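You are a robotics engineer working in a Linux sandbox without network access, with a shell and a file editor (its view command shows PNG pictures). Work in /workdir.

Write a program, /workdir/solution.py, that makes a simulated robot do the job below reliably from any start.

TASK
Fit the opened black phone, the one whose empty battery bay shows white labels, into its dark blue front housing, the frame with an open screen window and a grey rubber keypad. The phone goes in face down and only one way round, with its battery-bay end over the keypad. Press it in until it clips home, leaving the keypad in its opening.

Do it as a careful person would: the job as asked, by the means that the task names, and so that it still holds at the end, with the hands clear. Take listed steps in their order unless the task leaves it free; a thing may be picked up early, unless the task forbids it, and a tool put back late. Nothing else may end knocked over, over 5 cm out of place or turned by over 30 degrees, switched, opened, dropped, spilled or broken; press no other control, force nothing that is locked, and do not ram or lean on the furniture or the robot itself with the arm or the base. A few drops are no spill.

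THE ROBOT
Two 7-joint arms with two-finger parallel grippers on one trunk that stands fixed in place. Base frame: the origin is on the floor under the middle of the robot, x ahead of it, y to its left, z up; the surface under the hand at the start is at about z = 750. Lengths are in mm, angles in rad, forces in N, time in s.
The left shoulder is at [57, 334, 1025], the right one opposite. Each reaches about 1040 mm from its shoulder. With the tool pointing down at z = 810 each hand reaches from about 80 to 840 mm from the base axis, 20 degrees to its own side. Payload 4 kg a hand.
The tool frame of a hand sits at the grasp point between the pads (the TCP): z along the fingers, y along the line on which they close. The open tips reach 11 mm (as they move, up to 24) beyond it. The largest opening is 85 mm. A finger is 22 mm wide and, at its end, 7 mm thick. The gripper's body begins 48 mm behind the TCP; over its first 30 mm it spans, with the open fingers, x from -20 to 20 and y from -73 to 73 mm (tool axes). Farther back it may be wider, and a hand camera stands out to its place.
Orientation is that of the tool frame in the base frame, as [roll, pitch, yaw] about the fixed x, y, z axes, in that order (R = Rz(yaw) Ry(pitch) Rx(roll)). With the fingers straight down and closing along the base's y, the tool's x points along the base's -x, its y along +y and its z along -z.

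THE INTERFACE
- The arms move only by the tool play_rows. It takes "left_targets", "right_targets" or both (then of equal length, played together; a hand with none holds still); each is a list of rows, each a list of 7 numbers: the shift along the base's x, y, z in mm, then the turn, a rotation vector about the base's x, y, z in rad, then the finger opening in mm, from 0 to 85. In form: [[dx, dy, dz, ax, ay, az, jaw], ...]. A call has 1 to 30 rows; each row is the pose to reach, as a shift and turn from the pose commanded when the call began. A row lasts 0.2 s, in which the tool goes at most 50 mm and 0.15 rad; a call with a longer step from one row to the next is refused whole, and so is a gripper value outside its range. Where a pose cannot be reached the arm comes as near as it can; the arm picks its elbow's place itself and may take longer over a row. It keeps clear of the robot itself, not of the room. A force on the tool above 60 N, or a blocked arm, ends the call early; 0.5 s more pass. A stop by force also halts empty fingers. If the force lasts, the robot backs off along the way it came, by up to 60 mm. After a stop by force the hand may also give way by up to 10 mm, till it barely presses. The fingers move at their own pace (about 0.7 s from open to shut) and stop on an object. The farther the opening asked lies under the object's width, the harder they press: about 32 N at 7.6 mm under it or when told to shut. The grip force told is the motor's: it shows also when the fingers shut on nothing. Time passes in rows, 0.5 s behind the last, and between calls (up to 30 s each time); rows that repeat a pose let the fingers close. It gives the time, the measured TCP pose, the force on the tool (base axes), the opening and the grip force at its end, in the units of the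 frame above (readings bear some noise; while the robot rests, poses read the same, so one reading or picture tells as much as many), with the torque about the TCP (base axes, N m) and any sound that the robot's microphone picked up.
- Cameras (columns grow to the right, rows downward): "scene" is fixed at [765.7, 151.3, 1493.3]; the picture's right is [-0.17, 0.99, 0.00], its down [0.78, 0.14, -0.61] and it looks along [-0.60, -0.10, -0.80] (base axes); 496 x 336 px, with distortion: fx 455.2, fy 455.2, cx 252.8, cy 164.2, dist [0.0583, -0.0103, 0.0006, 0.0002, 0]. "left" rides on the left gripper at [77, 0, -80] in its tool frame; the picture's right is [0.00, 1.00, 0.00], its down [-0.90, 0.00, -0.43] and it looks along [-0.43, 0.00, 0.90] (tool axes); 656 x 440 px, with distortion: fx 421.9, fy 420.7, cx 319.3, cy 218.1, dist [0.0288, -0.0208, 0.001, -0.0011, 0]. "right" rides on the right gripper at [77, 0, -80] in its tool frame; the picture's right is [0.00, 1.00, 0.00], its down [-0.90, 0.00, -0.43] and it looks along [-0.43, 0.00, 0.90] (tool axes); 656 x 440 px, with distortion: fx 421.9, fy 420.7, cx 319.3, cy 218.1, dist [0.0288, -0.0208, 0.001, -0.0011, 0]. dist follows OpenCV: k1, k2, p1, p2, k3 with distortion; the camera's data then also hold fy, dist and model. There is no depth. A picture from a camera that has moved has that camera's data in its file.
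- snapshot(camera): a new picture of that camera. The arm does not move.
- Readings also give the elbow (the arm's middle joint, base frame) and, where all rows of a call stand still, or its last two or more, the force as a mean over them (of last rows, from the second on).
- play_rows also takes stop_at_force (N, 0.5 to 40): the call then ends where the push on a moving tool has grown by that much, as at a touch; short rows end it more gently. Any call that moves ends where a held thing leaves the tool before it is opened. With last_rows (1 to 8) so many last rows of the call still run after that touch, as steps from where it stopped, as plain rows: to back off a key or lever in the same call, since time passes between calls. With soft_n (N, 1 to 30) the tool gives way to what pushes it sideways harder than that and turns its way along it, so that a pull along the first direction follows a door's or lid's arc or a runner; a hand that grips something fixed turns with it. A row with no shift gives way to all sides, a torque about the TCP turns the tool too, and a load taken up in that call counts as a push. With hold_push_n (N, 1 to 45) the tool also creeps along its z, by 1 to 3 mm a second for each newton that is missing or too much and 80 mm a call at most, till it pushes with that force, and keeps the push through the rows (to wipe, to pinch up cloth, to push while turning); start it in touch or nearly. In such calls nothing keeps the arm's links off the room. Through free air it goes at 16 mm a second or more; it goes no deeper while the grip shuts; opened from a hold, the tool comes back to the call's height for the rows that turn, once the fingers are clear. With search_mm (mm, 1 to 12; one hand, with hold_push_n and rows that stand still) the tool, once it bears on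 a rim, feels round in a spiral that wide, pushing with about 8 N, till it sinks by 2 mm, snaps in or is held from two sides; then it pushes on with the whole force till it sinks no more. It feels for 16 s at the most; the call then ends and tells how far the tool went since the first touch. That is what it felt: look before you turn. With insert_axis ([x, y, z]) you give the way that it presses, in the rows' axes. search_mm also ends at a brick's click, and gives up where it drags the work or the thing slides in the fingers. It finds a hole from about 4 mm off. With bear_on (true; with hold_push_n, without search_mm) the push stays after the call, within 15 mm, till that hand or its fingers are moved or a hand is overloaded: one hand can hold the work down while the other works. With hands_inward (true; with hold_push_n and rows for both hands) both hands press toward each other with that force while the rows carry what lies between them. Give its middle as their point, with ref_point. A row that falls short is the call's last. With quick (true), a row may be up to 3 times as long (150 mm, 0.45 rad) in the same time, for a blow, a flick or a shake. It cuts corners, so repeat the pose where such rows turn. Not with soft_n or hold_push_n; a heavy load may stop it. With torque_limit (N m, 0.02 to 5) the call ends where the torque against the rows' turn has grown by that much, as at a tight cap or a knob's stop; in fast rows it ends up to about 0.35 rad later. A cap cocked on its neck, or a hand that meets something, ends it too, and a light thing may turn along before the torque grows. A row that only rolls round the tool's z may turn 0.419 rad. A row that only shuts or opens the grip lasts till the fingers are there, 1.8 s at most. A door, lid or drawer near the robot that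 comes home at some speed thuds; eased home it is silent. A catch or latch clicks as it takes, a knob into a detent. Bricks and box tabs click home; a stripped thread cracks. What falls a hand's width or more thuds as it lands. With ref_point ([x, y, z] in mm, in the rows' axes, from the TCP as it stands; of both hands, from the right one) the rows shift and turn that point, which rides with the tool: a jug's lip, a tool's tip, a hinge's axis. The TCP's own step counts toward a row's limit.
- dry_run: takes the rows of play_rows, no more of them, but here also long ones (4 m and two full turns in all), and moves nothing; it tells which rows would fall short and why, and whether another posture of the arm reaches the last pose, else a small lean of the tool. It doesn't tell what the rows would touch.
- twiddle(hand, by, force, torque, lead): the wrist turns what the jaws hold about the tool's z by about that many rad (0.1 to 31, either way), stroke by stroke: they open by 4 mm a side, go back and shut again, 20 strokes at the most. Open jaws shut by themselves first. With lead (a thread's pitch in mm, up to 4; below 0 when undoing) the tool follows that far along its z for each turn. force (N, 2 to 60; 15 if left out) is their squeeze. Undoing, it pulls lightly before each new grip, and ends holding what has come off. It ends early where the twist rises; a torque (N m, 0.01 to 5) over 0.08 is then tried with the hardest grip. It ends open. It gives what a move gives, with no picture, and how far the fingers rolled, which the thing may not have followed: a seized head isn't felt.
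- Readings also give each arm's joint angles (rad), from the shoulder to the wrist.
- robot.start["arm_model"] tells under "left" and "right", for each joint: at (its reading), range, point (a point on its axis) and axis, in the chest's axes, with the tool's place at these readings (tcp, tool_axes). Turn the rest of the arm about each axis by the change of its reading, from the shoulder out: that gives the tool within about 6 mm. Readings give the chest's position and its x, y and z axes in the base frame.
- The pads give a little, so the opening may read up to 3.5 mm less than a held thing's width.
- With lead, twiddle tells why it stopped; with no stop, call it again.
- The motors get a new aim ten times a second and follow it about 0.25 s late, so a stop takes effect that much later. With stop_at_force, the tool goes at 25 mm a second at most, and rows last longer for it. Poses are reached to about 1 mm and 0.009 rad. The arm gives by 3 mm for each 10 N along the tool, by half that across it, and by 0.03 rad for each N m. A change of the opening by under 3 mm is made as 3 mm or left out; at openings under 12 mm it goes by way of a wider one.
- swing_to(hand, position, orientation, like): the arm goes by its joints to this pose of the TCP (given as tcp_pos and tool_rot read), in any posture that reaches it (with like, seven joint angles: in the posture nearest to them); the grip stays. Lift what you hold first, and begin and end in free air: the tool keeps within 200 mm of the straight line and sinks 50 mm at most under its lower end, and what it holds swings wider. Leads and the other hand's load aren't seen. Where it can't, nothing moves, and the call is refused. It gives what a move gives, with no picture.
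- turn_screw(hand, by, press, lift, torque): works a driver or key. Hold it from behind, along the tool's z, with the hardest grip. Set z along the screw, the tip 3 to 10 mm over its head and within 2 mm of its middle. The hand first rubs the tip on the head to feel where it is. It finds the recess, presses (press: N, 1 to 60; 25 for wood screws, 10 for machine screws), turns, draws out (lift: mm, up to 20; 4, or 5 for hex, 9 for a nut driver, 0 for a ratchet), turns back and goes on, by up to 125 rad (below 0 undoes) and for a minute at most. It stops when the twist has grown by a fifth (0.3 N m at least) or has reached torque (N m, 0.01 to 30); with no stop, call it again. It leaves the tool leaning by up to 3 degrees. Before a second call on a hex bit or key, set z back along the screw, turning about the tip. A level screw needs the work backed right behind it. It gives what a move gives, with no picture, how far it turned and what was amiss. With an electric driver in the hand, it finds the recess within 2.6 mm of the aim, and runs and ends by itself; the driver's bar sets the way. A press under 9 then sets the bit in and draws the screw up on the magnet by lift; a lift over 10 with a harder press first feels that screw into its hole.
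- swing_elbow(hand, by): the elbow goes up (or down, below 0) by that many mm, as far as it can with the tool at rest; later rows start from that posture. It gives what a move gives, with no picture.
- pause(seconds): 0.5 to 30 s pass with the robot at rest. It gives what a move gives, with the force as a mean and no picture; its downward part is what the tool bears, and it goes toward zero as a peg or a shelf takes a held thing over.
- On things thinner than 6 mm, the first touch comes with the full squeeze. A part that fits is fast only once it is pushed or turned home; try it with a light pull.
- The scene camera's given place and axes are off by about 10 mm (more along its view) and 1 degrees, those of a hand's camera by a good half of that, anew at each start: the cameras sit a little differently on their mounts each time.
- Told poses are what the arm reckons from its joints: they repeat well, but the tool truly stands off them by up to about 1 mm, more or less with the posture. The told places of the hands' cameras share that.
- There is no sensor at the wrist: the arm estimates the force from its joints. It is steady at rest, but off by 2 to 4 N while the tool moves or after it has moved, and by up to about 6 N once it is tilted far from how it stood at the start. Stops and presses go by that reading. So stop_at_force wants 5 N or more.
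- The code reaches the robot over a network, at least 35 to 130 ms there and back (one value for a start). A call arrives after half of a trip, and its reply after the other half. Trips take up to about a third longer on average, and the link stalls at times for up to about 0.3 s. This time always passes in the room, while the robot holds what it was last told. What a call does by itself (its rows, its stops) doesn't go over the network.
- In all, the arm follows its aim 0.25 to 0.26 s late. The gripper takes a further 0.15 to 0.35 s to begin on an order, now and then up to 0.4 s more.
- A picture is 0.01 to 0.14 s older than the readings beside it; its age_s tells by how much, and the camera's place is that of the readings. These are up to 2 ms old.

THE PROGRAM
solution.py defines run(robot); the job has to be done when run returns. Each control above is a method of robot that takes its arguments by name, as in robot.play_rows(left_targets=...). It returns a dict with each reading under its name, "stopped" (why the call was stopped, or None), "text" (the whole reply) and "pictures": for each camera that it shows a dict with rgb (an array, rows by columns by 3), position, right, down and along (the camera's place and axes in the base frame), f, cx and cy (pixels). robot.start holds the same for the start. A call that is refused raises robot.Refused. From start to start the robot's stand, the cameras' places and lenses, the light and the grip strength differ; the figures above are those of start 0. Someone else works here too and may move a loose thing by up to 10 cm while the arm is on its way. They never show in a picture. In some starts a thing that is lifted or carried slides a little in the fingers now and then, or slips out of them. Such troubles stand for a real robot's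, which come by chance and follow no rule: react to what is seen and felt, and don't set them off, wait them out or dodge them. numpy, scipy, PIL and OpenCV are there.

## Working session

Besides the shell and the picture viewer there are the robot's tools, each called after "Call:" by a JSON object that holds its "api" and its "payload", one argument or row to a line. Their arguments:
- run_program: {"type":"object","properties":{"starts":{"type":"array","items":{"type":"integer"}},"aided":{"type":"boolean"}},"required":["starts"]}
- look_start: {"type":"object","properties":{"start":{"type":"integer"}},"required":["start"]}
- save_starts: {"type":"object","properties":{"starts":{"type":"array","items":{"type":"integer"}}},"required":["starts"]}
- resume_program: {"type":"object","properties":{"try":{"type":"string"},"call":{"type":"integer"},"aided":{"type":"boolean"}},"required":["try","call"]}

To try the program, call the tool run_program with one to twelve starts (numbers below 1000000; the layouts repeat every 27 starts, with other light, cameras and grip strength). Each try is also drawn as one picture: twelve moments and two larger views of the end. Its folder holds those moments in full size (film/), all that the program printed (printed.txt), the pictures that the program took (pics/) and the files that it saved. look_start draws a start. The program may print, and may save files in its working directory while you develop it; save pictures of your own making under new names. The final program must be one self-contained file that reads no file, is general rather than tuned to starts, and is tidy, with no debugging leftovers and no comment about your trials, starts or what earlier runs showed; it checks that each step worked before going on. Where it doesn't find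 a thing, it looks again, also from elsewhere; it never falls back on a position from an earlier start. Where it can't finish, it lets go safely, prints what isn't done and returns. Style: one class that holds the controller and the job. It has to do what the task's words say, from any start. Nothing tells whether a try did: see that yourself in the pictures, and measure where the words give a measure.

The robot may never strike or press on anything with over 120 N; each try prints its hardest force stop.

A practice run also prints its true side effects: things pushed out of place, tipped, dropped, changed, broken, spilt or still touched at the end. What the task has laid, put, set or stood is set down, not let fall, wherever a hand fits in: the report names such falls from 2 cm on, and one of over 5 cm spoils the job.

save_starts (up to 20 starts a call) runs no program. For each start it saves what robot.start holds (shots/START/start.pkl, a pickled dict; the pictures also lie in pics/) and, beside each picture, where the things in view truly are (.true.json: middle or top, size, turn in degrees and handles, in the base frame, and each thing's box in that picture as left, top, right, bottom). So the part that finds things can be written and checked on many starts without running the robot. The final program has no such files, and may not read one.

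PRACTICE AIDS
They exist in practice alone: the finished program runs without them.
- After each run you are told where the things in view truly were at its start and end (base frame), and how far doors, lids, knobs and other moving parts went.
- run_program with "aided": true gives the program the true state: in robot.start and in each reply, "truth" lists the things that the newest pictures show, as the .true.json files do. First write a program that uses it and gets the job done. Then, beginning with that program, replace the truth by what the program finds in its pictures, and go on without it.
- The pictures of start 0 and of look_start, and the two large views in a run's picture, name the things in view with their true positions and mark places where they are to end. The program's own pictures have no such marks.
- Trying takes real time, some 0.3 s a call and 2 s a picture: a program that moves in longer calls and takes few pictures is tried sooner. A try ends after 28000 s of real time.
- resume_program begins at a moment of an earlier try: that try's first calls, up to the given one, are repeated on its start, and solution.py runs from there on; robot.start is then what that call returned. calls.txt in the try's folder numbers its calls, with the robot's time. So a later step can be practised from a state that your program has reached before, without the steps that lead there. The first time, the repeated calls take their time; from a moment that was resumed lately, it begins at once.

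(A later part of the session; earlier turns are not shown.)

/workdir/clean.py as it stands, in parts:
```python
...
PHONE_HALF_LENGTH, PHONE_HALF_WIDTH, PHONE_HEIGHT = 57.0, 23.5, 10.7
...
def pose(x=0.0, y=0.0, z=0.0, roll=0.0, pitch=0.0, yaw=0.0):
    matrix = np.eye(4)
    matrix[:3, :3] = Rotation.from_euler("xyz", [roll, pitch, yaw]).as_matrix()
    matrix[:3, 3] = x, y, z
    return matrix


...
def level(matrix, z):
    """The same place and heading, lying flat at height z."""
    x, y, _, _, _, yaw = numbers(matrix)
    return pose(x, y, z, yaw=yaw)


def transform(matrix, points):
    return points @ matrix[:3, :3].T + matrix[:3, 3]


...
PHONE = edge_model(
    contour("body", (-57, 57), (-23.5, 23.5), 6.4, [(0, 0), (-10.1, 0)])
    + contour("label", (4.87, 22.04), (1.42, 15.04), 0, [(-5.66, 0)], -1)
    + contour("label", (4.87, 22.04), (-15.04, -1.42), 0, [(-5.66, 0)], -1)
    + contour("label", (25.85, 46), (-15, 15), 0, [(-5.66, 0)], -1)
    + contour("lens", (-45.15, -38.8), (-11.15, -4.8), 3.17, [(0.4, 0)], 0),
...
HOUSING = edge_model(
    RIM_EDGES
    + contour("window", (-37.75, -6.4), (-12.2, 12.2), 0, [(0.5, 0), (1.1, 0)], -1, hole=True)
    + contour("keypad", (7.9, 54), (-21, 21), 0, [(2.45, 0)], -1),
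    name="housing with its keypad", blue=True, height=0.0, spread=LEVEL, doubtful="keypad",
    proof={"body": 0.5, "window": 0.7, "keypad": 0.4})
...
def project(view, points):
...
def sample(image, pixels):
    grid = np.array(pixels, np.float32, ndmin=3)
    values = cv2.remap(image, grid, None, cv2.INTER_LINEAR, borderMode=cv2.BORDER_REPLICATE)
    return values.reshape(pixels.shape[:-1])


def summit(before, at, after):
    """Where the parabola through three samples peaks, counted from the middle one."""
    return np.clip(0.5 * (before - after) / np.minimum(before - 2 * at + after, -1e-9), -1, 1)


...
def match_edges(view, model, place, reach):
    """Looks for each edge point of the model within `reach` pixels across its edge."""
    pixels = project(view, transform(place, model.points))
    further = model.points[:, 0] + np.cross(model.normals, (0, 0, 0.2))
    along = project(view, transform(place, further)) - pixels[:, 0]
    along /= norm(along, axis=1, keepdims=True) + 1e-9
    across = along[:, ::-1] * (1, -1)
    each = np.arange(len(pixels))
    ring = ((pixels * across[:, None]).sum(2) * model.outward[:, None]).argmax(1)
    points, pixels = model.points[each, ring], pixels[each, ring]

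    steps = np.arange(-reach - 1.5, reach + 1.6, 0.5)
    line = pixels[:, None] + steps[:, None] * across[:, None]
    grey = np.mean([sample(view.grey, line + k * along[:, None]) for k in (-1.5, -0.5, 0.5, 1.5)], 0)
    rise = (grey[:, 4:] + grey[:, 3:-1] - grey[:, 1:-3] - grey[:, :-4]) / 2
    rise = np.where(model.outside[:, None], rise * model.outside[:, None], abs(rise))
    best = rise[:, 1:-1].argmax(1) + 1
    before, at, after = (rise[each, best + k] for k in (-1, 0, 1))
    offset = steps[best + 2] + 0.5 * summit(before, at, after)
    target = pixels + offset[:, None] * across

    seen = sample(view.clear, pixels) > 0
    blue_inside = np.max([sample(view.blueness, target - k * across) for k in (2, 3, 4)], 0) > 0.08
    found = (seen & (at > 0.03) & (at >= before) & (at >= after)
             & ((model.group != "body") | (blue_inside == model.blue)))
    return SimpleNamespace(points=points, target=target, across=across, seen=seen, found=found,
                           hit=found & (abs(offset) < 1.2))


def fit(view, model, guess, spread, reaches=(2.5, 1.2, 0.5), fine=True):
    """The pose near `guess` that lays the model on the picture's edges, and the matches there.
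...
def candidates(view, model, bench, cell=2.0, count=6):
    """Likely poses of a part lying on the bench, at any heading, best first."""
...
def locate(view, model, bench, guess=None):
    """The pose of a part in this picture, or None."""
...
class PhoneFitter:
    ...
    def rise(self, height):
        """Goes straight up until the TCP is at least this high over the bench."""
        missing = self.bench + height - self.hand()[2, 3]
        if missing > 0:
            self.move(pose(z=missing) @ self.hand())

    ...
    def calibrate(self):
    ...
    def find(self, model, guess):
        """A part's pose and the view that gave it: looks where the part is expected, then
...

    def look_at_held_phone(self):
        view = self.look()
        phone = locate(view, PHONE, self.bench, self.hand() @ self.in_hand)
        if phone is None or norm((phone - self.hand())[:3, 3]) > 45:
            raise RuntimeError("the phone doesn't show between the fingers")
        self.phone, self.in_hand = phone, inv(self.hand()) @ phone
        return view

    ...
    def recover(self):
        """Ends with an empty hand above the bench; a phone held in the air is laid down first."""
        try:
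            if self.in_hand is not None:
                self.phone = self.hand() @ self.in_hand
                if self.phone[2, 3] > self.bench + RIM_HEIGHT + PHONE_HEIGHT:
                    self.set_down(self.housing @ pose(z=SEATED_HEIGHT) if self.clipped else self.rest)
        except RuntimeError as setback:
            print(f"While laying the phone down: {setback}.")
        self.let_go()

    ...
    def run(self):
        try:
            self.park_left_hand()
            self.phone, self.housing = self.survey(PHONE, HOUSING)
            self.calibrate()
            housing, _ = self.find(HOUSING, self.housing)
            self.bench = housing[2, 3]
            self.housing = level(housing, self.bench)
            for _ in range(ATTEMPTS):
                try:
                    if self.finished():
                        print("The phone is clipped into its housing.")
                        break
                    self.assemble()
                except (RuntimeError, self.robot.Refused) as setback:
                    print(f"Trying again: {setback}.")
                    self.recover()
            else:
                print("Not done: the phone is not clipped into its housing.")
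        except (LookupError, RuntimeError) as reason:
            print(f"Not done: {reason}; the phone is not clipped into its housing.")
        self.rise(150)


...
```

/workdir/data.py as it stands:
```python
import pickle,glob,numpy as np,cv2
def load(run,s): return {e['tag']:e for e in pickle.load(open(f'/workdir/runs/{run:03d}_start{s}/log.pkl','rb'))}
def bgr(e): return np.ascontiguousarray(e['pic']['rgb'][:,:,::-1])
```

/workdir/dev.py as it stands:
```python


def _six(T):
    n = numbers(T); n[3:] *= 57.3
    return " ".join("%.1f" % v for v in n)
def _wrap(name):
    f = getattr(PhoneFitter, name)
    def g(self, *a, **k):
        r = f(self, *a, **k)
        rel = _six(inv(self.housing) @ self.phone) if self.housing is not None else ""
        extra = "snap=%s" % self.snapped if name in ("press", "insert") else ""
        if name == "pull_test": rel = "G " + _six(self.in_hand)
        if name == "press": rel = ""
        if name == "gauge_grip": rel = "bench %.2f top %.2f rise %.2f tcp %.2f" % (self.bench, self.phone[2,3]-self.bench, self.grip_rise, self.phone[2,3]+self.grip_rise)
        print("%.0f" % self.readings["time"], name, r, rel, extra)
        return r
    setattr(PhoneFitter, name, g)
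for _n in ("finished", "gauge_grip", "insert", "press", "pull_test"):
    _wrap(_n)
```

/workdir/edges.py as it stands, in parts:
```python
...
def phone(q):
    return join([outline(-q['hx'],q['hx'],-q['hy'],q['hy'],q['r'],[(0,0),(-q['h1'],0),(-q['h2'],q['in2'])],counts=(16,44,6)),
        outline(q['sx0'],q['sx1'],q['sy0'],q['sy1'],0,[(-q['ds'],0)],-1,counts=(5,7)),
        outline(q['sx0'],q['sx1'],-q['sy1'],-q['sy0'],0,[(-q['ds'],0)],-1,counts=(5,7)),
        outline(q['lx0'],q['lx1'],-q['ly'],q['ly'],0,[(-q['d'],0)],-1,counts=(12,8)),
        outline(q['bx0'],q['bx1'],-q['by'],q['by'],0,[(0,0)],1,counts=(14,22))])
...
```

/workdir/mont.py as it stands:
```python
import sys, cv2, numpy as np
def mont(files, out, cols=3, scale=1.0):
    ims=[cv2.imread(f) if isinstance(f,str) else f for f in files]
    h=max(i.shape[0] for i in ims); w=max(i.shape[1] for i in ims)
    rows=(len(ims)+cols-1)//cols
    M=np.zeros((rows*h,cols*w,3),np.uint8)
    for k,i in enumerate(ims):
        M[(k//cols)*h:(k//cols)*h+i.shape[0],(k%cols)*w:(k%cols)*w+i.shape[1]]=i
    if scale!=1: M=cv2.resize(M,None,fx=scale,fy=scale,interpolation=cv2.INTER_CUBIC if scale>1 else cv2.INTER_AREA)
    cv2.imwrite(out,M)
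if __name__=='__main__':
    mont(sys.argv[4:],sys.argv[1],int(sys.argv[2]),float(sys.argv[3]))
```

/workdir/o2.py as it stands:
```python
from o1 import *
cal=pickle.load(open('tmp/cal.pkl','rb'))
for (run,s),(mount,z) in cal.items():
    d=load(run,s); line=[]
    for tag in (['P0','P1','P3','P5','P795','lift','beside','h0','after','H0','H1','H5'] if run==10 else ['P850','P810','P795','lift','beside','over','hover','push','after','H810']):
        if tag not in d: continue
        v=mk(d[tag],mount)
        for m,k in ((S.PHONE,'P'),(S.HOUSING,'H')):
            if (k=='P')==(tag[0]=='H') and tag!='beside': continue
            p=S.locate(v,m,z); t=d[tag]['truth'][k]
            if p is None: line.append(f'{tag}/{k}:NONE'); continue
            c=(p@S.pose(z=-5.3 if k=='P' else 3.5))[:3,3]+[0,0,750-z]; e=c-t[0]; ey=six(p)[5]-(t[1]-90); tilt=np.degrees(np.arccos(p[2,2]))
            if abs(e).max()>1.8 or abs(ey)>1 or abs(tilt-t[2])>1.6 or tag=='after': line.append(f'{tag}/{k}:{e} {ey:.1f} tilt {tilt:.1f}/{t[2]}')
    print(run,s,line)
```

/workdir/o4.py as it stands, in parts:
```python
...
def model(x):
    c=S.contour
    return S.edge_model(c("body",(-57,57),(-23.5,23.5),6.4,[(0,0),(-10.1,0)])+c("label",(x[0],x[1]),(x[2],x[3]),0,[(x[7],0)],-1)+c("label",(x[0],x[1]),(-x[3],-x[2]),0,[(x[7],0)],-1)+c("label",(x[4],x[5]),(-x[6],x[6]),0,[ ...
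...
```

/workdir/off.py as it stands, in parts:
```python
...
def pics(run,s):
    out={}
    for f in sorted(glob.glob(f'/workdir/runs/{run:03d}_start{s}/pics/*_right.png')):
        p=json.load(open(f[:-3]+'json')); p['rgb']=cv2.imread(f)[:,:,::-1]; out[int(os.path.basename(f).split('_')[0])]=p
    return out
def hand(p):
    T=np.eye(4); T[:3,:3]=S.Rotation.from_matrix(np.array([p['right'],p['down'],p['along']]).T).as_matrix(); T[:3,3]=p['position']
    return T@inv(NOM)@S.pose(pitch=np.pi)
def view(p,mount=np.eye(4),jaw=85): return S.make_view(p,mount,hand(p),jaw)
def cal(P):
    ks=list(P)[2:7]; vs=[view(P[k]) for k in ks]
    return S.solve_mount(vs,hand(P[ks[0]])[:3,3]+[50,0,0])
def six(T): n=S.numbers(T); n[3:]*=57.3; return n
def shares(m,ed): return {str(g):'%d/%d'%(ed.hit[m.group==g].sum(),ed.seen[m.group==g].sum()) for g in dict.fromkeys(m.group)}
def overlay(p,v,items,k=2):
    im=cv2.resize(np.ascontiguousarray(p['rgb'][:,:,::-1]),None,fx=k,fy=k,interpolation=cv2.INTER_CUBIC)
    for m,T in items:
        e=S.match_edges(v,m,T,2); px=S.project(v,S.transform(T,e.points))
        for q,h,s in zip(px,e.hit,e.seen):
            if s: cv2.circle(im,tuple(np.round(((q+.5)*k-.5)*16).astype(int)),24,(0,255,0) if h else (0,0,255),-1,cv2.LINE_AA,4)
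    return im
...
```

```bash
cd /workdir; sed -n 345,428p clean.py; cat o3.py; echo ----; cat o4.py
```

```text
        return np.concatenate([gaps(unknowns, p).ravel() / np.sqrt(len(p[0][1])) / 0.3 for p in pairs]
                              + [unknowns / (8, 8, 8, 0.02, 0.02, 0.02, 1)])

    unknowns = np.zeros(7)
    for reach in (24, 4):
        grid = plane_grid(middle[:2] - 190, middle[:2] + (110, 190), BENCH_Z + unknowns[6], cell)
        for view in views:
            view.camera = view.told @ pose(*unknowns[:6])
            view.texture = bench_texture(view, grid)
        pairs = []
        for two in combinations(views, 2):
            cells = match_patches(two[0].texture, two[1].texture, reach)
            spots = grid[0, 0] + cell * np.pad(cells, ((0, 0), (0, 0), (0, 1)))
            pairs.append([(v, transform(inv(v.camera), spots[:, k])) for k, v in enumerate(two)])
        for limit in (np.inf, 3, 1.5):
            close = [norm(gaps(unknowns, pair), axis=1) < limit for pair in pairs]
            pairs = [[(view, rays[keep]) for view, rays in pair]
                     for pair, keep in zip(pairs, close) if keep.sum() > 5]
            if len(pairs) < len(views):
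                return None
            unknowns = least_squares(errors, unknowns, args=(pairs,),
                                     x_scale=(1, 1, 1, 0.005, 0.005, 0.005, 1)).x
    if np.median(np.concatenate([norm(gaps(unknowns, pair), axis=1) for pair in pairs])) > 0.5:
        return None
    return pose(*unknowns[:6]), BENCH_Z + unknowns[6]


# ---------------------------------------------------------------- controller and job

class PhoneFitter:
    """Raises RuntimeError for a setback worth another attempt, LookupError to give up."""

    def __init__(self, robot):
        self.robot = robot
        self.readings = robot.start
        self.jaw = JAW_WIDE
        self.yaw = 0.0                  # of the hand, counted on through full turns
        self.mount = np.eye(4)
        self.bench = BENCH_Z
        self.phone = self.housing = None
        self.in_hand = None             # the phone's pose in the hand, while it is held
        self.grip_rise = None           # of the TCP over the phone's back
        self.rest = None                # where the phone lay on the bench
        self.snapped = False            # the clips were heard
        self.clipped = False            # the housing stayed on the lifted phone

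    # ---- arm and camera

    def hand(self, side="right"):
        tool = pose(*self.readings[side + "_tcp_pos"], *self.readings[side + "_tool_rot"])
        return tool @ pose(pitch=np.pi)

    def note(self, reply):
        self.readings = reply
        self.snapped |= "snap" in str(reply.get("heard"))
        if self.in_hand is not None and reply["right_grip_width"] < 2 * PHONE_HALF_WIDTH - 4:
            self.phone, self.in_hand = self.hand() @ self.in_hand, None
            raise RuntimeError("the phone slipped out of the fingers")

    def play(self, rows, **options):
        """Plays rows of [shift, turn]; tells whether they ran to their end."""
        self.note(self.robot.play_rows(
            right_targets=[[*map(float, row), self.jaw] for row in rows], **options))
        return not self.readings["stopped"]

    def move(self, *targets, step=40.0, **options):
        """Moves the hand through these poses; tells whether nothing stopped it."""
        here = numbers(self.hand())
        here[5] = self.yaw + (here[5] - self.yaw + np.pi) % (2 * np.pi) - np.pi
        path = [here]
        for target in map(numbers, targets):
            target[5] = (target[5] + 1.5 * np.pi) % (2 * np.pi) - 1.5 * np.pi    # the wrist's range
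            way = target - path[-1]
            count = int(max(norm(way[:3]) / step, abs(way[3:]).sum() / 0.13)) + 1
            path += list(np.linspace(path[-1], target, count + 1)[1:])
        for first in range(0, len(path) - 1, 20):
            origin, *stages = (pose(*stage) for stage in path[first:first + 21])
            self.yaw = path[first + len(stages)][5]
            rows = [[*(stage - origin)[:3, 3],
                     *Rotation.from_matrix(stage[:3, :3] @ origin[:3, :3].T).as_rotvec()]
                    for stage in stages]
            if not self.play(rows, **options):
                return False
        return True
from off import *
from o1 import mk
from data import load
def sub(m,groups):
    k=np.isin(m.group,groups); d={a:(b[k] if isinstance(b,np.ndarray) else b) for a,b in vars(m).items()}; return S.SimpleNamespace(**d)
V={'lab+lens+bay':sub(S.PHONE,['label','lens','bay']),'lab+lens':sub(S.PHONE,['label','lens'])}
calp=pickle.load(open('tmp/cal.pkl','rb'))
E={}
for (run,s),(mount,z) in calp.items():
    d=load(run,s)
    for tag in ['P0','P810','P795','P7','P850','P3','P1','lift','beside']:
        if tag not in d or d[tag]['truth']['P'][2]>2: continue
        v=mk(d[tag],mount); t=d[tag]['truth']['P']
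        p=S.locate(v,S.PHONE,z,S.pose(t[0][0],t[0][1],t[0][2]+3.5))
        if p is None: continue
        for n,m in V.items():
            q,e=S.fit(v,m,p,S.FREE,(2,1,.5)); E.setdefault((n,{'P810':'P0','P850':'P7','beside':'lift'}.get(tag,tag)),[]).append(np.r_[six(inv(p)@q),e.hit[m.group=='lens'].sum()])
for k,e in sorted(E.items()): e=np.array(e); print(k,len(e),'mean',e.mean(0),'max',abs(e).max(0)[:6],'minlens',e[:,6].min())
P=pics(11,5); mount,z=cal(P)
for k in (51,54,85,88,92):
    v=view(P[k],mount,85 if hand(P[k])[2,3]>800 else 46.5); p=S.locate(v,S.PHONE,z,hand(P[k])@S.pose(z=-18.7) if hand(P[k])[2,3]<795 else None)
    print(k,six(p),*[six(S.fit(v,m,p,S.FREE,(2,1,.5))[0]) for m in V.values()])
----
from off import *
from o1 import mk
from data import load
from scipy.optimize import least_squares
calp=pickle.load(open('tmp/cal.pkl','rb'))
V=[]
for (run,s),(mount,z) in calp.items():
    d=load(run,s)
    for tag in ['P0','P810','P795','P778','P7','P850','P3','P4','P5','P6','lift','beside']:
        if tag not in d or d[tag]['truth']['P'][2]>2: continue
        v=mk(d[tag],mount); t=d[tag]['truth']['P']
        p=S.locate(v,S.PHONE,z,S.pose(t[0][0],t[0][1],t[0][2]+3.5))
        if p is None: continue
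        q,e=S.fit(v,S.PHONE,p,S.FREE,fine=False); V.append((tag,v,q,z,run))
def model(x):
    c=S.contour
    return S.edge_model(c("body",(-57,57),(-23.5,23.5),6.4,[(0,0),(-10.1,0)])+c("label",(x[0],x[1]),(x[2],x[3]),0,[(x[7],0)],-1)+c("label",(x[0],x[1]),(-x[3],-x[2]),0,[(x[7],0)],-1)+c("label",(x[4],x[5]),(-x[6],x[6]),0,[(x[8],0)],-1)+c("lens",(x[9]-3.17,x[9]+3.17),(x[10]-3.17,x[10]+3.17),3.17,[(x[11],0)],0),doubtful='body',blue=False)
x0=np.array([4.9,22.1,1.4,15.05,25.9,46.05,15.05,-5.7,-5.7,-41.97,-7.97,.4]); m=model(x0); k=m.group!='body'
obs=[(v,q,S.match_edges(v,m,q,2)) for t,v,q,z,run in V]
def f(x):
    mm=model(x); out=[]
    for v,q,e in obs:
        r=((S.project(v,S.transform(q,mm.points[:,0]))-e.target)*e.across).sum(1); lab=(mm.group=='label')&e.found
        r=r-np.median(r[lab])*(mm.group=='label'); out.append(r[k&e.found])
    return np.concatenate(out+[(x-x0)*3])
x=least_squares(f,x0,loss='cauchy',f_scale=.3,diff_step=1e-4).x; print(x)
for xx in (x0,x):
    E={}
    for t,v,q,z,run in V:
        p,e=S.fit(v,model(xx),q,S.FREE); E.setdefault({'P810':'P0','P850':'P7','beside':'lift'}.get(t,t),[]).append(np.r_[six(inv(q)@p),q[2,3]-z if run==10 else np.nan])
    for t,e in E.items(): print(t,len(e),np.nanmean(e,0),np.nanstd(e,0))
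```

```bash
cd /workdir; cat > o5.py <<'E'
from off import *
P=pics(12,5); ks=list(P); mount,z=cal(P); print('cal',six(mount),z)
vs=view(P[ks[1]]); g=S.locate(vs,S.HOUSING,750.); print('survey',six(g))
ims=[]
for k in ks[7:10]:
    v=view(P[k],mount)
    a,_=S.fit(v,S.HOUSING,g,S.HOUSING.spread,(5,4,2.5,1.5),fine=False); a,e=S.fit(v,S.HOUSING,a,S.HOUSING.spread)
    print(k,six(hand(P[k])),six(a),shares(S.HOUSING,e))
    g2=S.level(g,z)
    b,_=S.fit(v,S.HOUSING,g2,S.HOUSING.spread,(5,4,2.5,1.5),fine=False); b,e=S.fit(v,S.HOUSING,b,S.HOUSING.spread)
    print('   from bench z',six(b),shares(S.HOUSING,e))
    for c in S.candidates(v,S.HOUSING,z)[:2]:
        b,_=S.fit(v,S.HOUSING,c,S.HOUSING.spread,(5,4,2.5,1.5),fine=False); b,e=S.fit(v,S.HOUSING,b,S.HOUSING.spread)
        print('   cand',six(c),'->',six(b),shares(S.HOUSING,e))
    ims.append(overlay(P[k],v,[(S.HOUSING,a)]))
cv2.imwrite('tmp/a.png',ims[0])
E
rm -f tmp/a.png; python o5.py
```

```text
cal [ 6.34  1.03 -6.93 -0.04 -0.52  0.17] 748.5634775551545
survey [411.01  87.27 742.66  -0.     0.08   0.17]
26 [410.86  87.21 823.56   0.17  -0.19   0.43] [413.72  89.78 740.58   0.04   0.14  -0.18] {'body': '100/117', 'window': '25/46', 'keypad': '49/74'}
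   from bench z [413.52  89.9  741.14   0.06   0.14  -0.41] {'body': '95/117', 'window': '23/46', 'keypad': '41/74'}
   cand [406.33  92.07 748.56   0.     0.     0.  ] -> [413.29  90.02 741.86   0.06   0.19  -0.6 ] {'body': '85/117', 'window': '20/46', 'keypad': '38/74'}
   cand [406.33  90.07 748.56   0.     0.     5.  ] -> [413.61  89.85 740.9    0.07   0.14  -0.3 ] {'body': '94/117', 'window': '24/46', 'keypad': '45/74'}
29 [380.74 112.88 858.38  -0.46  -5.79   0.08] [411.55  89.56 742.19   0.14  -0.55  -0.95] {'body': '73/117', 'window': '18/46', 'keypad': '31/74'}
   from bench z [411.53  89.59 742.31   0.14  -0.58  -0.98] {'body': '75/117', 'window': '19/46', 'keypad': '31/74'}
   cand [406.16  91.7  748.56   0.     0.     0.  ] -> [411.45  89.63 742.57   0.14  -0.56  -1.04] {'body': '73/117', 'window': '21/46', 'keypad': '29/74'}
   cand [406.16  89.7  748.56   0.     0.     5.  ] -> [411.51  89.59 742.39   0.12  -0.59  -0.99] {'body': '73/117', 'window': '19/46', 'keypad': '31/74'}
33 [441.58  62.57 878.41   0.4   14.31   0.34] [410.06  91.85 743.73  -0.1    0.16   0.15] {'body': '80/117', 'window': '33/46', 'keypad': '35/74'}
   from bench z [410.05  91.85 743.69  -0.11   0.09   0.15] {'body': '80/117', 'window': '33/46', 'keypad': '35/74'}
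   cand [409.74  91.49 748.56   0.     0.     0.  ] -> [410.08  91.89 743.48  -0.09   0.08   0.12] {'body': '86/117', 'window': '33/46', 'keypad': '35/74'}
   cand [409.74  89.49 748.56   0.     0.     5.  ] -> [410.05  91.85 743.68  -0.11   0.09   0.15] {'body': '80/117', 'window': '33/46', 'keypad': '35/74'}
```

View /workdir/tmp/a.png

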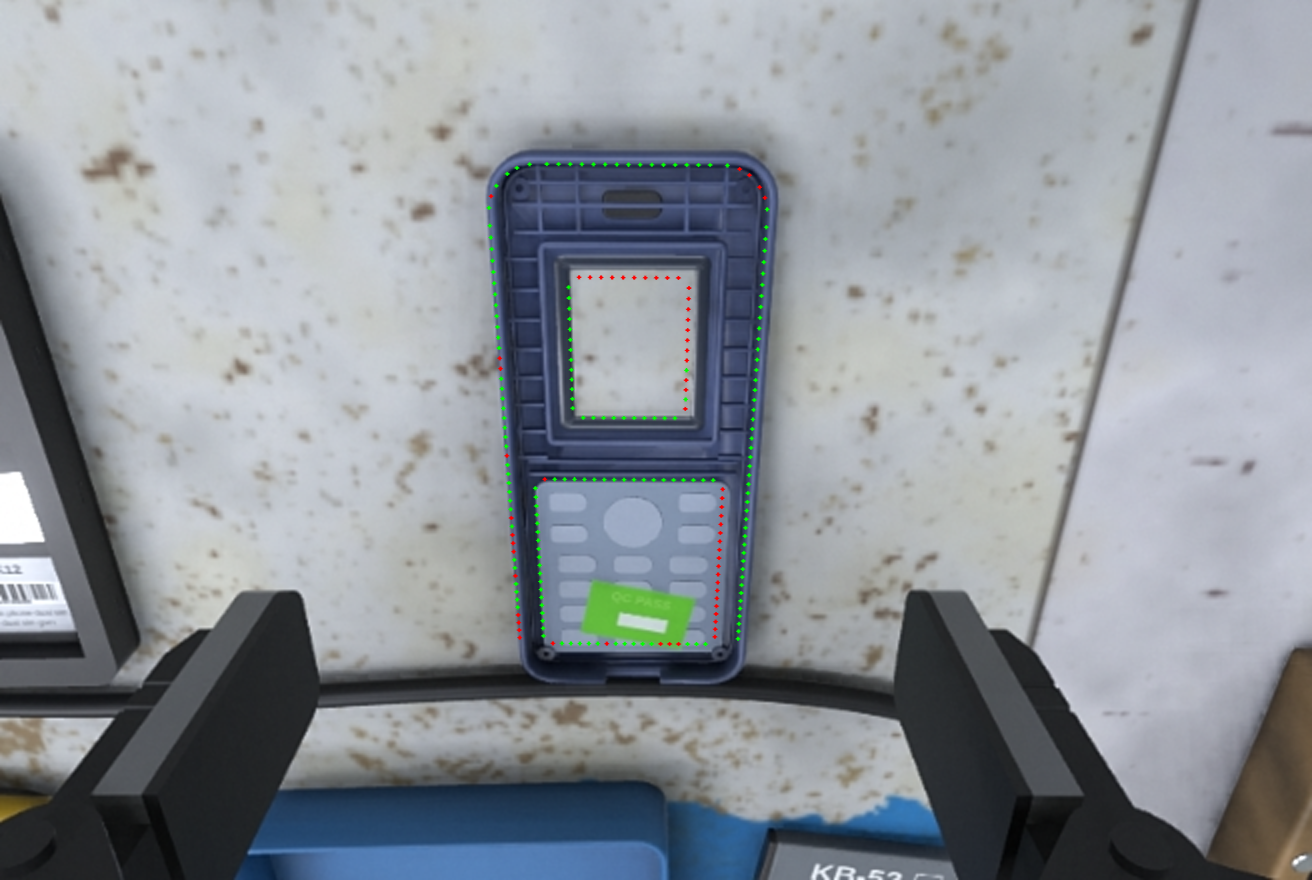

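```bash
cd /workdir; python - <<'E'
from off import *
c=pickle.load(open('tmp/cal.pkl','rb'))
for k,(m,z) in c.items(): print(k,six(m),z)
P=pics(11,5); m,z=cal(P); print('11/5',six(m),z)
E
head -20 runs/012_start5/printed.txt; cat runs/012_start5/pics/026_right.json
```

```text
(10, 1) [-1.2   1.81  3.37  0.03  0.56  0.03] 748.89666742693
(10, 6) [-2.23 -2.59  3.31  0.16  0.12  0.26] 748.671677266503
(10, 8) [ 1.83  2.23 10.71  0.22 -0.08 -0.22] 748.7315877832436
(10, 16) [ 1.4  -0.54 -7.1   0.53 -0.04  0.26] 748.4106469841372
(10, 5) [ 6.09  1.06 -7.53  0.02 -0.52  0.2 ] 748.1191098943908
(8, 2) [-0.47 -3.95 -5.81 -0.46  0.18  0.16] 748.43429958726
(8, 3) [ 1.14  1.04 -2.98 -0.69  0.13  0.05] 749.2157883882691
(8, 4) [ 0.25 -3.09  3.46 -0.06 -0.08  0.5 ] 747.143417012754
(8, 9) [-2.7  -2.1  -1.23  0.2   0.24  0.53] 749.4305338735314
(8, 12) [-0.02  0.43 -0.37  0.47 -0.13  0.15] 748.1861608126395
(8, 20) [ 1.97  2.71 -3.93 -0.13 -0.12  0.22] 748.4793459573372
11/5 [ 5.4   1.3  -6.98 -0.02 -0.34 -0.08] 748.606659772542
36 finished False -0.2 -140.8 15.1 -1.2 -0.0 -0.2 
Trying again: the fingers met something beside the phone.
49 finished False -0.3 -140.8 15.3 -1.2 0.0 -0.2 
Trying again: the fingers met something beside the phone.
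61 finished False -0.3 -140.9 15.2 -1.1 0.1 -0.2 
Trying again: the fingers met something beside the phone.
74 finished False -0.4 -140.9 15.0 -1.2 0.0 -0.2 
Trying again: the fingers met something beside the phone.
86 finished False -0.2 -140.8 15.3 -1.0 0.1 -0.2 
Trying again: the fingers met something beside the phone.
98 finished False -0.3 -140.8 15.4 -1.2 0.0 -0.2 
Trying again: the fingers met something beside the phone.
110 finished False -0.5 -140.9 15.1 -1.2 0.1 -0.2 
Trying again: the fingers met something beside the phone.
123 finished False -0.2 -140.9 15.3 -1.3 -0.0 -0.2 
Trying again: the fingers met something beside the phone.
136 finished False -0.3 -141.0 15.6 -1.3 0.2 -0.2 
Trying again: the fingers met something beside the phone.
149 finished False -0.2 -140.8 15.3 -1.4 0.2 -0.2 
Trying again: the fingers met something beside the phone.
{"position": [333.6, 86.4, 901.9], "right": [-0.0074, 1.0, 0.003], "down": [0.9017, 0.0054, 0.4325], "along": [0.4324, 0.006, -0.9017], "f": 421.9, "cx": 319.3, "cy": 218.1, "fy": 420.7, "dist": [0.0288, -0.0208, 0.001, -0.0011, 0], "model": "radial", "age_s": 0.098}
```

```bash
cd /workdir; cat > o6.py <<'E'
from off import *
P=pics(12,5); ks=list(P); mount,z=cal(P)
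v=view(P[26],mount)
g=S.pose(408,90.5,z)
for R in [(5,),(5,4),(5,4,2.5),(5,4,2.5,1.5),(2.5,),(1.2,)]:
    a,e=S.fit(v,S.HOUSING,g,S.HOUSING.spread,R,fine=False); print(R,six(a),shares(S.HOUSING,e))
e=S.match_edges(v,S.HOUSING,g,14)
im=cv2.resize(np.ascontiguousarray(P[26]['rgb'][:,:,::-1]),None,fx=3,fy=3,interpolation=cv2.INTER_CUBIC)
px=S.project(v,S.transform(g,e.points))
for q,t,f in zip(px,e.target,e.found):
    c=lambda p: tuple(np.round((p+.5)*3-.5).astype(int))
    cv2.line(im,c(q),c(t),(0,255,255),1); cv2.circle(im,c(t),3,(0,255,0) if f else (0,0,255),-1)
cv2.imwrite('tmp/a.png',im[180:1080,650:1250])
print(v.grey[150,240:262]); print(v.blueness[150,240:262]); print(v.grey[68:90,315]); print(v.blueness[68:90,315])
E
rm -f tmp/a.png; python o6.py
```

```text
(5,) [410.75  90.62 746.65   0.17   0.05  -0.33] {'body': '94/117', 'window': '35/46', 'keypad': '73/74'}
(5, 4) [412.16  90.5  744.98   0.2    0.32  -0.34] {'body': '40/117', 'window': '13/46', 'keypad': '57/74'}
(5, 4, 2.5) [412.4   90.53 744.66   0.14   0.22  -0.3 ] {'body': '31/117', 'window': '13/46', 'keypad': '59/74'}
(5, 4, 2.5, 1.5) [412.56  90.62 744.39   0.06   0.11  -0.33] {'body': '28/117', 'window': '13/46', 'keypad': '63/74'}
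(2.5,) [410.51  90.72 747.31   0.07   0.12  -0.27] {'body': '112/117', 'window': '39/46', 'keypad': '74/74'}
(1.2,) [409.46  90.82 748.19   0.04  -0.22  -0.12] {'body': '88/117', 'window': '28/46', 'keypad': '56/74'}
[0.88 0.87 0.86 0.84 0.83 0.81 0.72 0.55 0.53 0.48 0.38 0.29 0.23 0.21 0.19 0.22 0.23 0.23 0.26 0.27 0.27 0.27]
[0.   0.   0.   0.   0.   0.02 0.05 0.12 0.15 0.18 0.2  0.21 0.2  0.19 0.2  0.18 0.2  0.22 0.22 0.23 0.23 0.23]
[0.63 0.62 0.61 0.6  0.6  0.58 0.54 0.45 0.39 0.39 0.47 0.55 0.52 0.43 0.29 0.25 0.31 0.34 0.33 0.32 0.32 0.31]
[-0.    0.    0.01  0.01  0.01  0.02  0.05  0.1   0.16  0.19  0.18  0.17  0.17  0.19  0.22  0.22  0.19  0.19  0.19  0.19  0.19  0.2 ]
```

View /workdir/tmp/a.png

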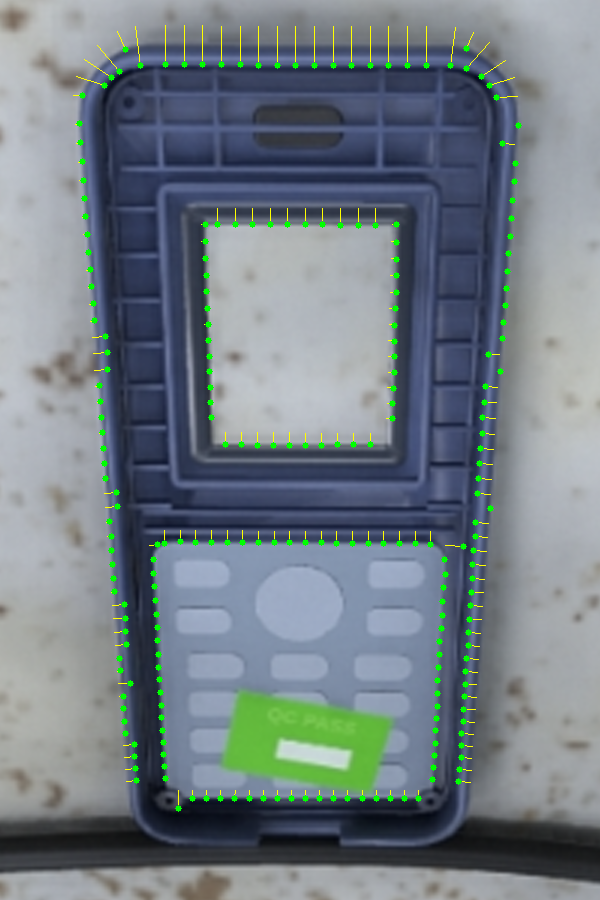

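```bash
cd /workdir; cp clean.py tmp/clean_v012.py; python - <<'E'
s=open('clean.py').read()
old=s[s.index("    best = rise[:, 1:-1].argmax(1) + 1\n"):s.index("    return SimpleNamespace(points=points, target=target")]
new='''    inside, outside = (
        np.max([sample(view.blueness, line[:, 2:-2] + k * across[:, None]) for k in ks], 0) > 0.08
        for ks in ((-2, -3, -4), (3,)))
    right_colour = (model.group != "body")[:, None] | (inside == model.blue) & ~(inside & outside)
    best = (rise * right_colour)[:, 1:-1].argmax(1) + 1
    before, at, after = (rise[each, best + k] for k in (-1, 0, 1))
    offset = steps[best + 2] + 0.5 * summit(before, at, after)
    target = pixels + offset[:, None] * across

    seen = sample(view.clear, pixels) > 0
    found = seen & right_colour[each, best] & (at > 0.03) & (at >= before) & (at >= after)
'''
s=s.replace(old,new)
open('clean.py','w').write(s)
E
cat clean.py dev.py > solution.py; python o5.py; python o1.py; python o2.py
```

```text
cal [ 6.34  1.03 -6.93 -0.04 -0.52  0.17] 748.5634775551545
survey [411.01  87.27 742.66  -0.     0.08   0.17]
26 [410.86  87.21 823.56   0.17  -0.19   0.43] [410.27  90.84 747.89  -0.01   0.02  -0.01] {'body': '110/117', 'window': '42/46', 'keypad': '74/74'}
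   from bench z [410.27  90.84 747.89  -0.01   0.01  -0.01] {'body': '110/117', 'window': '42/46', 'keypad': '74/74'}
   cand [406.33  92.07 748.56   0.     0.     0.  ] -> [410.27  90.84 747.89  -0.01   0.01  -0.01] {'body': '110/117', 'window': '42/46', 'keypad': '74/74'}
   cand [406.33  90.07 748.56   0.     0.     5.  ] -> [410.27  90.84 747.89  -0.01   0.01  -0.01] {'body': '110/117', 'window': '42/46', 'keypad': '74/74'}
29 [380.74 112.88 858.38  -0.46  -5.79   0.08] [410.1   91.09 747.91   0.08  -0.29   0.11] {'body': '88/117', 'window': '44/46', 'keypad': '69/74'}
   from bench z [410.11  91.09 747.9    0.08  -0.33   0.12] {'body': '88/117', 'window': '44/46', 'keypad': '69/74'}
   cand [406.16  91.7  748.56   0.     0.     0.  ] -> [410.11  91.09 747.9    0.08  -0.32   0.12] {'body': '88/117', 'window': '44/46', 'keypad': '69/74'}
   cand [406.16  89.7  748.56   0.     0.     5.  ] -> [410.11  91.09 747.9    0.08  -0.32   0.12] {'body': '88/117', 'window': '44/46', 'keypad': '69/74'}
33 [441.58  62.57 878.41   0.4   14.31   0.34] [410.01  90.75 747.89  -0.03   0.05  -0.02] {'body': '101/117', 'window': '44/46', 'keypad': '70/74'}
   from bench z [410.01  90.75 747.9   -0.04  -0.02  -0.03] {'body': '101/117', 'window': '44/46', 'keypad': '70/74'}
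   cand [409.74  91.49 748.56   0.     0.     0.  ] -> [410.01  90.75 747.91  -0.03  -0.02  -0.03] {'body': '101/117', 'window': '44/46', 'keypad': '70/74'}
   cand [409.74  89.49 748.56   0.     0.     5.  ] -> [410.01  90.75 747.9   -0.03  -0.02  -0.03] {'body': '101/117', 'window': '44/46', 'keypad': '70/74'}
1 P [ 406.07 -101.27  763.86   -1.52   -0.02   -0.26] {'body': '141/142', 'label': '84/84', 'lens': '24/24'} 1.5s
1 H [406.8   38.54 750.83  -0.09  -0.08  -0.36] {'body': '112/117', 'window': '46/46', 'keypad': '70/74'} 1.6s
   cal (array([-1.2 ,  1.81,  3.37,  0.03,  0.56,  0.03]), np.float64(748.9)) 1.2s
6 P [411.55   2.07 763.93  -1.96  -0.62   0.15] {'body': '141/142', 'label': '84/84', 'lens': '24/24'} 1.6s
6 H [411.25 141.48 752.97  -0.07  -0.08   0.01] {'body': '116/117', 'window': '46/46', 'keypad': '74/74'} 1.6s
   cal (array([-2.23, -2.59,  3.31,  0.16,  0.12,  0.26]), np.float64(748.67)) 1.2s
8 P [404.14 -50.83 768.28  -0.33  -0.73  -0.26] {'body': '138/142', 'label': '84/84', 'lens': '24/24'} 1.6s
8 H [404.43  88.7  759.45   0.    -0.03  -0.26] {'body': '115/117', 'window': '46/46', 'keypad': '73/74'} 1.5s
   cal (array([ 1.83,  2.23, 10.71,  0.22, -0.08, -0.22]), np.float64(748.73)) 1.1s
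16 P [416.99 -51.47 754.2   -1.44  -0.83   0.09] {'body': '124/142', 'label': '84/84', 'lens': '24/24'} 1.6s
16 H [416.72  87.89 743.52  -0.05  -0.06   0.13] {'body': '115/117', 'window': '46/46', 'keypad': '74/74'} 1.6s
   cal (array([ 1.4 , -0.54, -7.1 ,  0.53, -0.04,  0.26]), np.float64(748.41)) 1.2s
5 P [411.94 -52.05 751.94  -0.23   0.1    0.24] {'body': '139/142', 'label': '84/84', 'lens': '24/24'} 1.6s
5 H [411.03  87.29 742.8    0.     0.09   0.25] {'body': '105/117', 'window': '46/46', 'keypad': '72/74'} 1.7s
   cal (array([ 6.09,  1.06, -7.53,  0.02, -0.52,  0.2 ]), np.float64(748.12)) 1.2s
2 P [413.12 -50.03 754.94  -1.67   0.63  -0.25] {'body': '140/142', 'label': '84/84', 'lens': '24/24'} 1.5s
2 H [413.57  89.3  744.31  -0.02   0.09  -0.49] {'body': '107/117', 'window': '46/46', 'keypad': '68/74'} 1.4s
   cal (array([-0.47, -3.95, -5.81, -0.46,  0.18,  0.16]), np.float64(748.43)) 1.2s
3 P [406.75  -1.48 755.    -1.18   0.52   0.16] {'body': '142/142', 'label': '84/84', 'lens': '24/24'} 1.5s
3 H [406.52 138.13 744.17  -0.     0.13  -0.16] {'body': '115/117', 'window': '46/46', 'keypad': '72/74'} 1.5s
   cal (array([ 1.14,  1.04, -2.98, -0.69,  0.13,  0.05]), np.float64(749.22)) 1.0s
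4 P [413.34 -99.36 763.16  -1.13  -0.14   0.92] {'body': '141/142', 'label': '84/84', 'lens': '24/24'} 1.6s
4 H [411.15  40.65 752.4   -0.11   0.02   0.8 ] {'body': '109/117', 'window': '46/46', 'keypad': '72/74'} 1.6s
   cal (array([ 0.25, -3.09,  3.46, -0.06, -0.08,  0.5 ]), np.float64(747.14)) 1.2s
9 P [413.82   0.85 759.21  -1.47  -0.99   0.63] {'body': '129/142', 'label': '84/84', 'lens': '24/24'} 1.6s
9 H [412.49 140.24 747.51  -0.11  -0.05   0.48] {'body': '116/117', 'window': '46/46', 'keypad': '74/74'} 1.5s
   cal (array([-2.7 , -2.1 , -1.23,  0.2 ,  0.24,  0.53]), np.float64(749.43)) 1.3s
12 P [414.15   0.98 757.2   -1.34  -1.16   0.2 ] {'body': '128/142', 'label': '84/84', 'lens': '24/24'} 1.8s
12 H [413.19 140.05 748.28  -0.11  -0.08   0.15] {'body': '115/117', 'window': '46/46', 'keypad': '71/74'} 1.5s
   cal (array([-0.02,  0.43, -0.37,  0.47, -0.13,  0.15]), np.float64(748.19)) 1.2s
20 P [409.05 -50.98 753.86  -0.83  -0.14   0.51] {'body': '136/142', 'label': '84/84', 'lens': '24/24'} 2.5s
20 H [408.01  88.55 743.08  -0.03   0.01   0.42] {'body': '113/117', 'window': '46/46', 'keypad': '74/74'} 1.4s
   cal (array([ 1.97,  2.71, -3.93, -0.13, -0.12,  0.22]), np.float64(748.48)) 1.1s
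10 1 ['beside/H:NONE', 'after/P:NONE']
10 6 ['after/P:[-0.43  1.03 -0.09] -0.2 tilt 1.3/1']
10 8 ['beside/P:NONE', 'after/P:[-0.17  0.79  0.39] -0.2 tilt 3.0/3']
10 16 ['beside/P:[ 1.22 -1.07  2.26] 0.1 tilt 7.3/1', 'after/P:[ 0.64 -0.35 -0.51] -0.0 tilt 1.2/1']
10 5 ['beside/P:[0.52 0.69 2.64] -1.0 tilt 6.6/1', 'after/P:[-0.84  0.64  0.5 ] -0.1 tilt 0.9/1']
8 2 ['lift/P:[ 63.71   2.81 -16.9 ] 179.6 tilt 1.3/1', 'beside/P:NONE', 'over/P:NONE', 'after/P:[-0.39  0.65 -0.41] -0.3 tilt 0.2/0']
8 3 ['after/P:[ 0.8   0.28 -0.66] 0.3 tilt 0.3/0']
8 4 ['lift/P:[ 5.15  0.02 -6.47] 0.3 tilt 3.4/1', 'beside/P:NONE', 'after/P:[-0.18 -0.91 -0.3 ] 0.5 tilt 0.1/0']
8 9 ['lift/P:NONE', 'push/P:[ 0.32  0.3  -1.83] -0.4 tilt 0.4/0', 'after/P:[-0.42 -0.14 -1.45] 0.5 tilt 0.2/0']
8 12 ['P850/P:[ 1.5   0.06 -1.99] -0.0 tilt 1.4/1', 'P810/P:[ 1.35  0.14 -2.31] -0.1 tilt 1.1/1', 'P795/P:[ 1.46  0.14 -2.25] -0.0 tilt 1.1/1', 'lift/P:NONE', 'beside/P:NONE', 'beside/H:[ 1.68  0.13 -2.07] -0.1 tilt 0.2/0', 'over/P:NONE', 'after/P:[ 1.37  0.47 -1.19] -0.7 tilt 10.6/11', 'H810/H:[ 1.98  0.02 -2.47] -0.0 tilt 0.1/0']
8 20 ['lift/P:[ 2.66 -0.01  0.33] -0.9 tilt 7.3/1', 'after/P:[-0.04 -1.06 -0.78] -0.2 tilt 1.2/1']
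```

```bash
cd /workdir; cat > o7.py <<'E'
from off import *
for run,s in ((11,5),(11,6),(11,16),(12,1),(12,5),(12,8),(12,16)):
    P=pics(run,s); ks=list(P); mount,z=cal(P); out=[]
    for k in ks[7:12]:
        h=hand(P[k]); v=view(P[k],mount,85 if h[2,3]>800 else 62)
        if h[2,3]<785: break
        for m in (S.HOUSING,S.PHONE):
            p=S.locate(v,m,z)
            if p is not None and np.linalg.norm((p-h)[:2,3])<50: out.append('%s@%.0f %.2f'%(m.name[0],h[2,3],p[2,3]-(10.9 if m is S.PHONE else 0)))
    print(run,s,'tex %.2f'%z,out)
E
python o7.py
```

```text
11 5 tex 748.61 ['h@823 748.12', 'p@824 748.12', 'p@797 748.23']
11 6 tex 748.69 ['h@824 749.36', 'p@824 749.05', 'p@799 749.03']
11 16 tex 748.33 ['h@823 747.95', 'p@824 748.02', 'p@798 747.91']
12 1 tex 748.95 ['h@824 749.03', 'p@824 749.14', 'p@798 749.15', 'p@798 748.77']
12 5 tex 748.56 ['h@824 747.89', 'h@858 747.90', 'h@878 747.91', 'p@819 747.96', 'p@797 748.10']
12 8 tex 748.69 ['h@824 748.66', 'p@824 748.68', 'p@798 748.66', 'p@798 748.69']
12 16 tex 748.59 ['h@823 748.02', 'p@823 747.89', 'p@797 748.12', 'p@797 748.09']
```

```bash
cd /workdir; python - <<'E'
s=open('clean.py').read()
old='''            self.calibrate()
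            housing, _ = self.find(HOUSING, self.housing)
            self.bench = housing[2, 3]
            self.housing = level(housing, self.bench)
'''
new='''            self.calibrate()
            self.measure_bench()
'''
assert old in s; s=s.replace(old,new)
old='''    def look_at_held_phone(self):'''
new='''    def measure_bench(self):
        """Takes the middle one of the heights that its speckles and the two parts tell."""
        housing, _ = self.find(HOUSING, self.housing)
        self.phone, _ = self.find(PHONE, self.phone)
        self.bench = np.median([self.bench, housing[2, 3], self.phone[2, 3] - PHONE_HEIGHT])
        self.housing = level(housing, self.bench)

    def look_at_held_phone(self):'''
s=s.replace(old,new,1)
s=s.replace('''        except RuntimeError as setback:
            print(f"While laying''','''        except (RuntimeError, self.robot.Refused) as setback:
            print(f"While laying''')
open('clean.py','w').write(s)
E
cat clean.py dev.py > solution.py; python -c "import solution"
```

```text
(no output)
```

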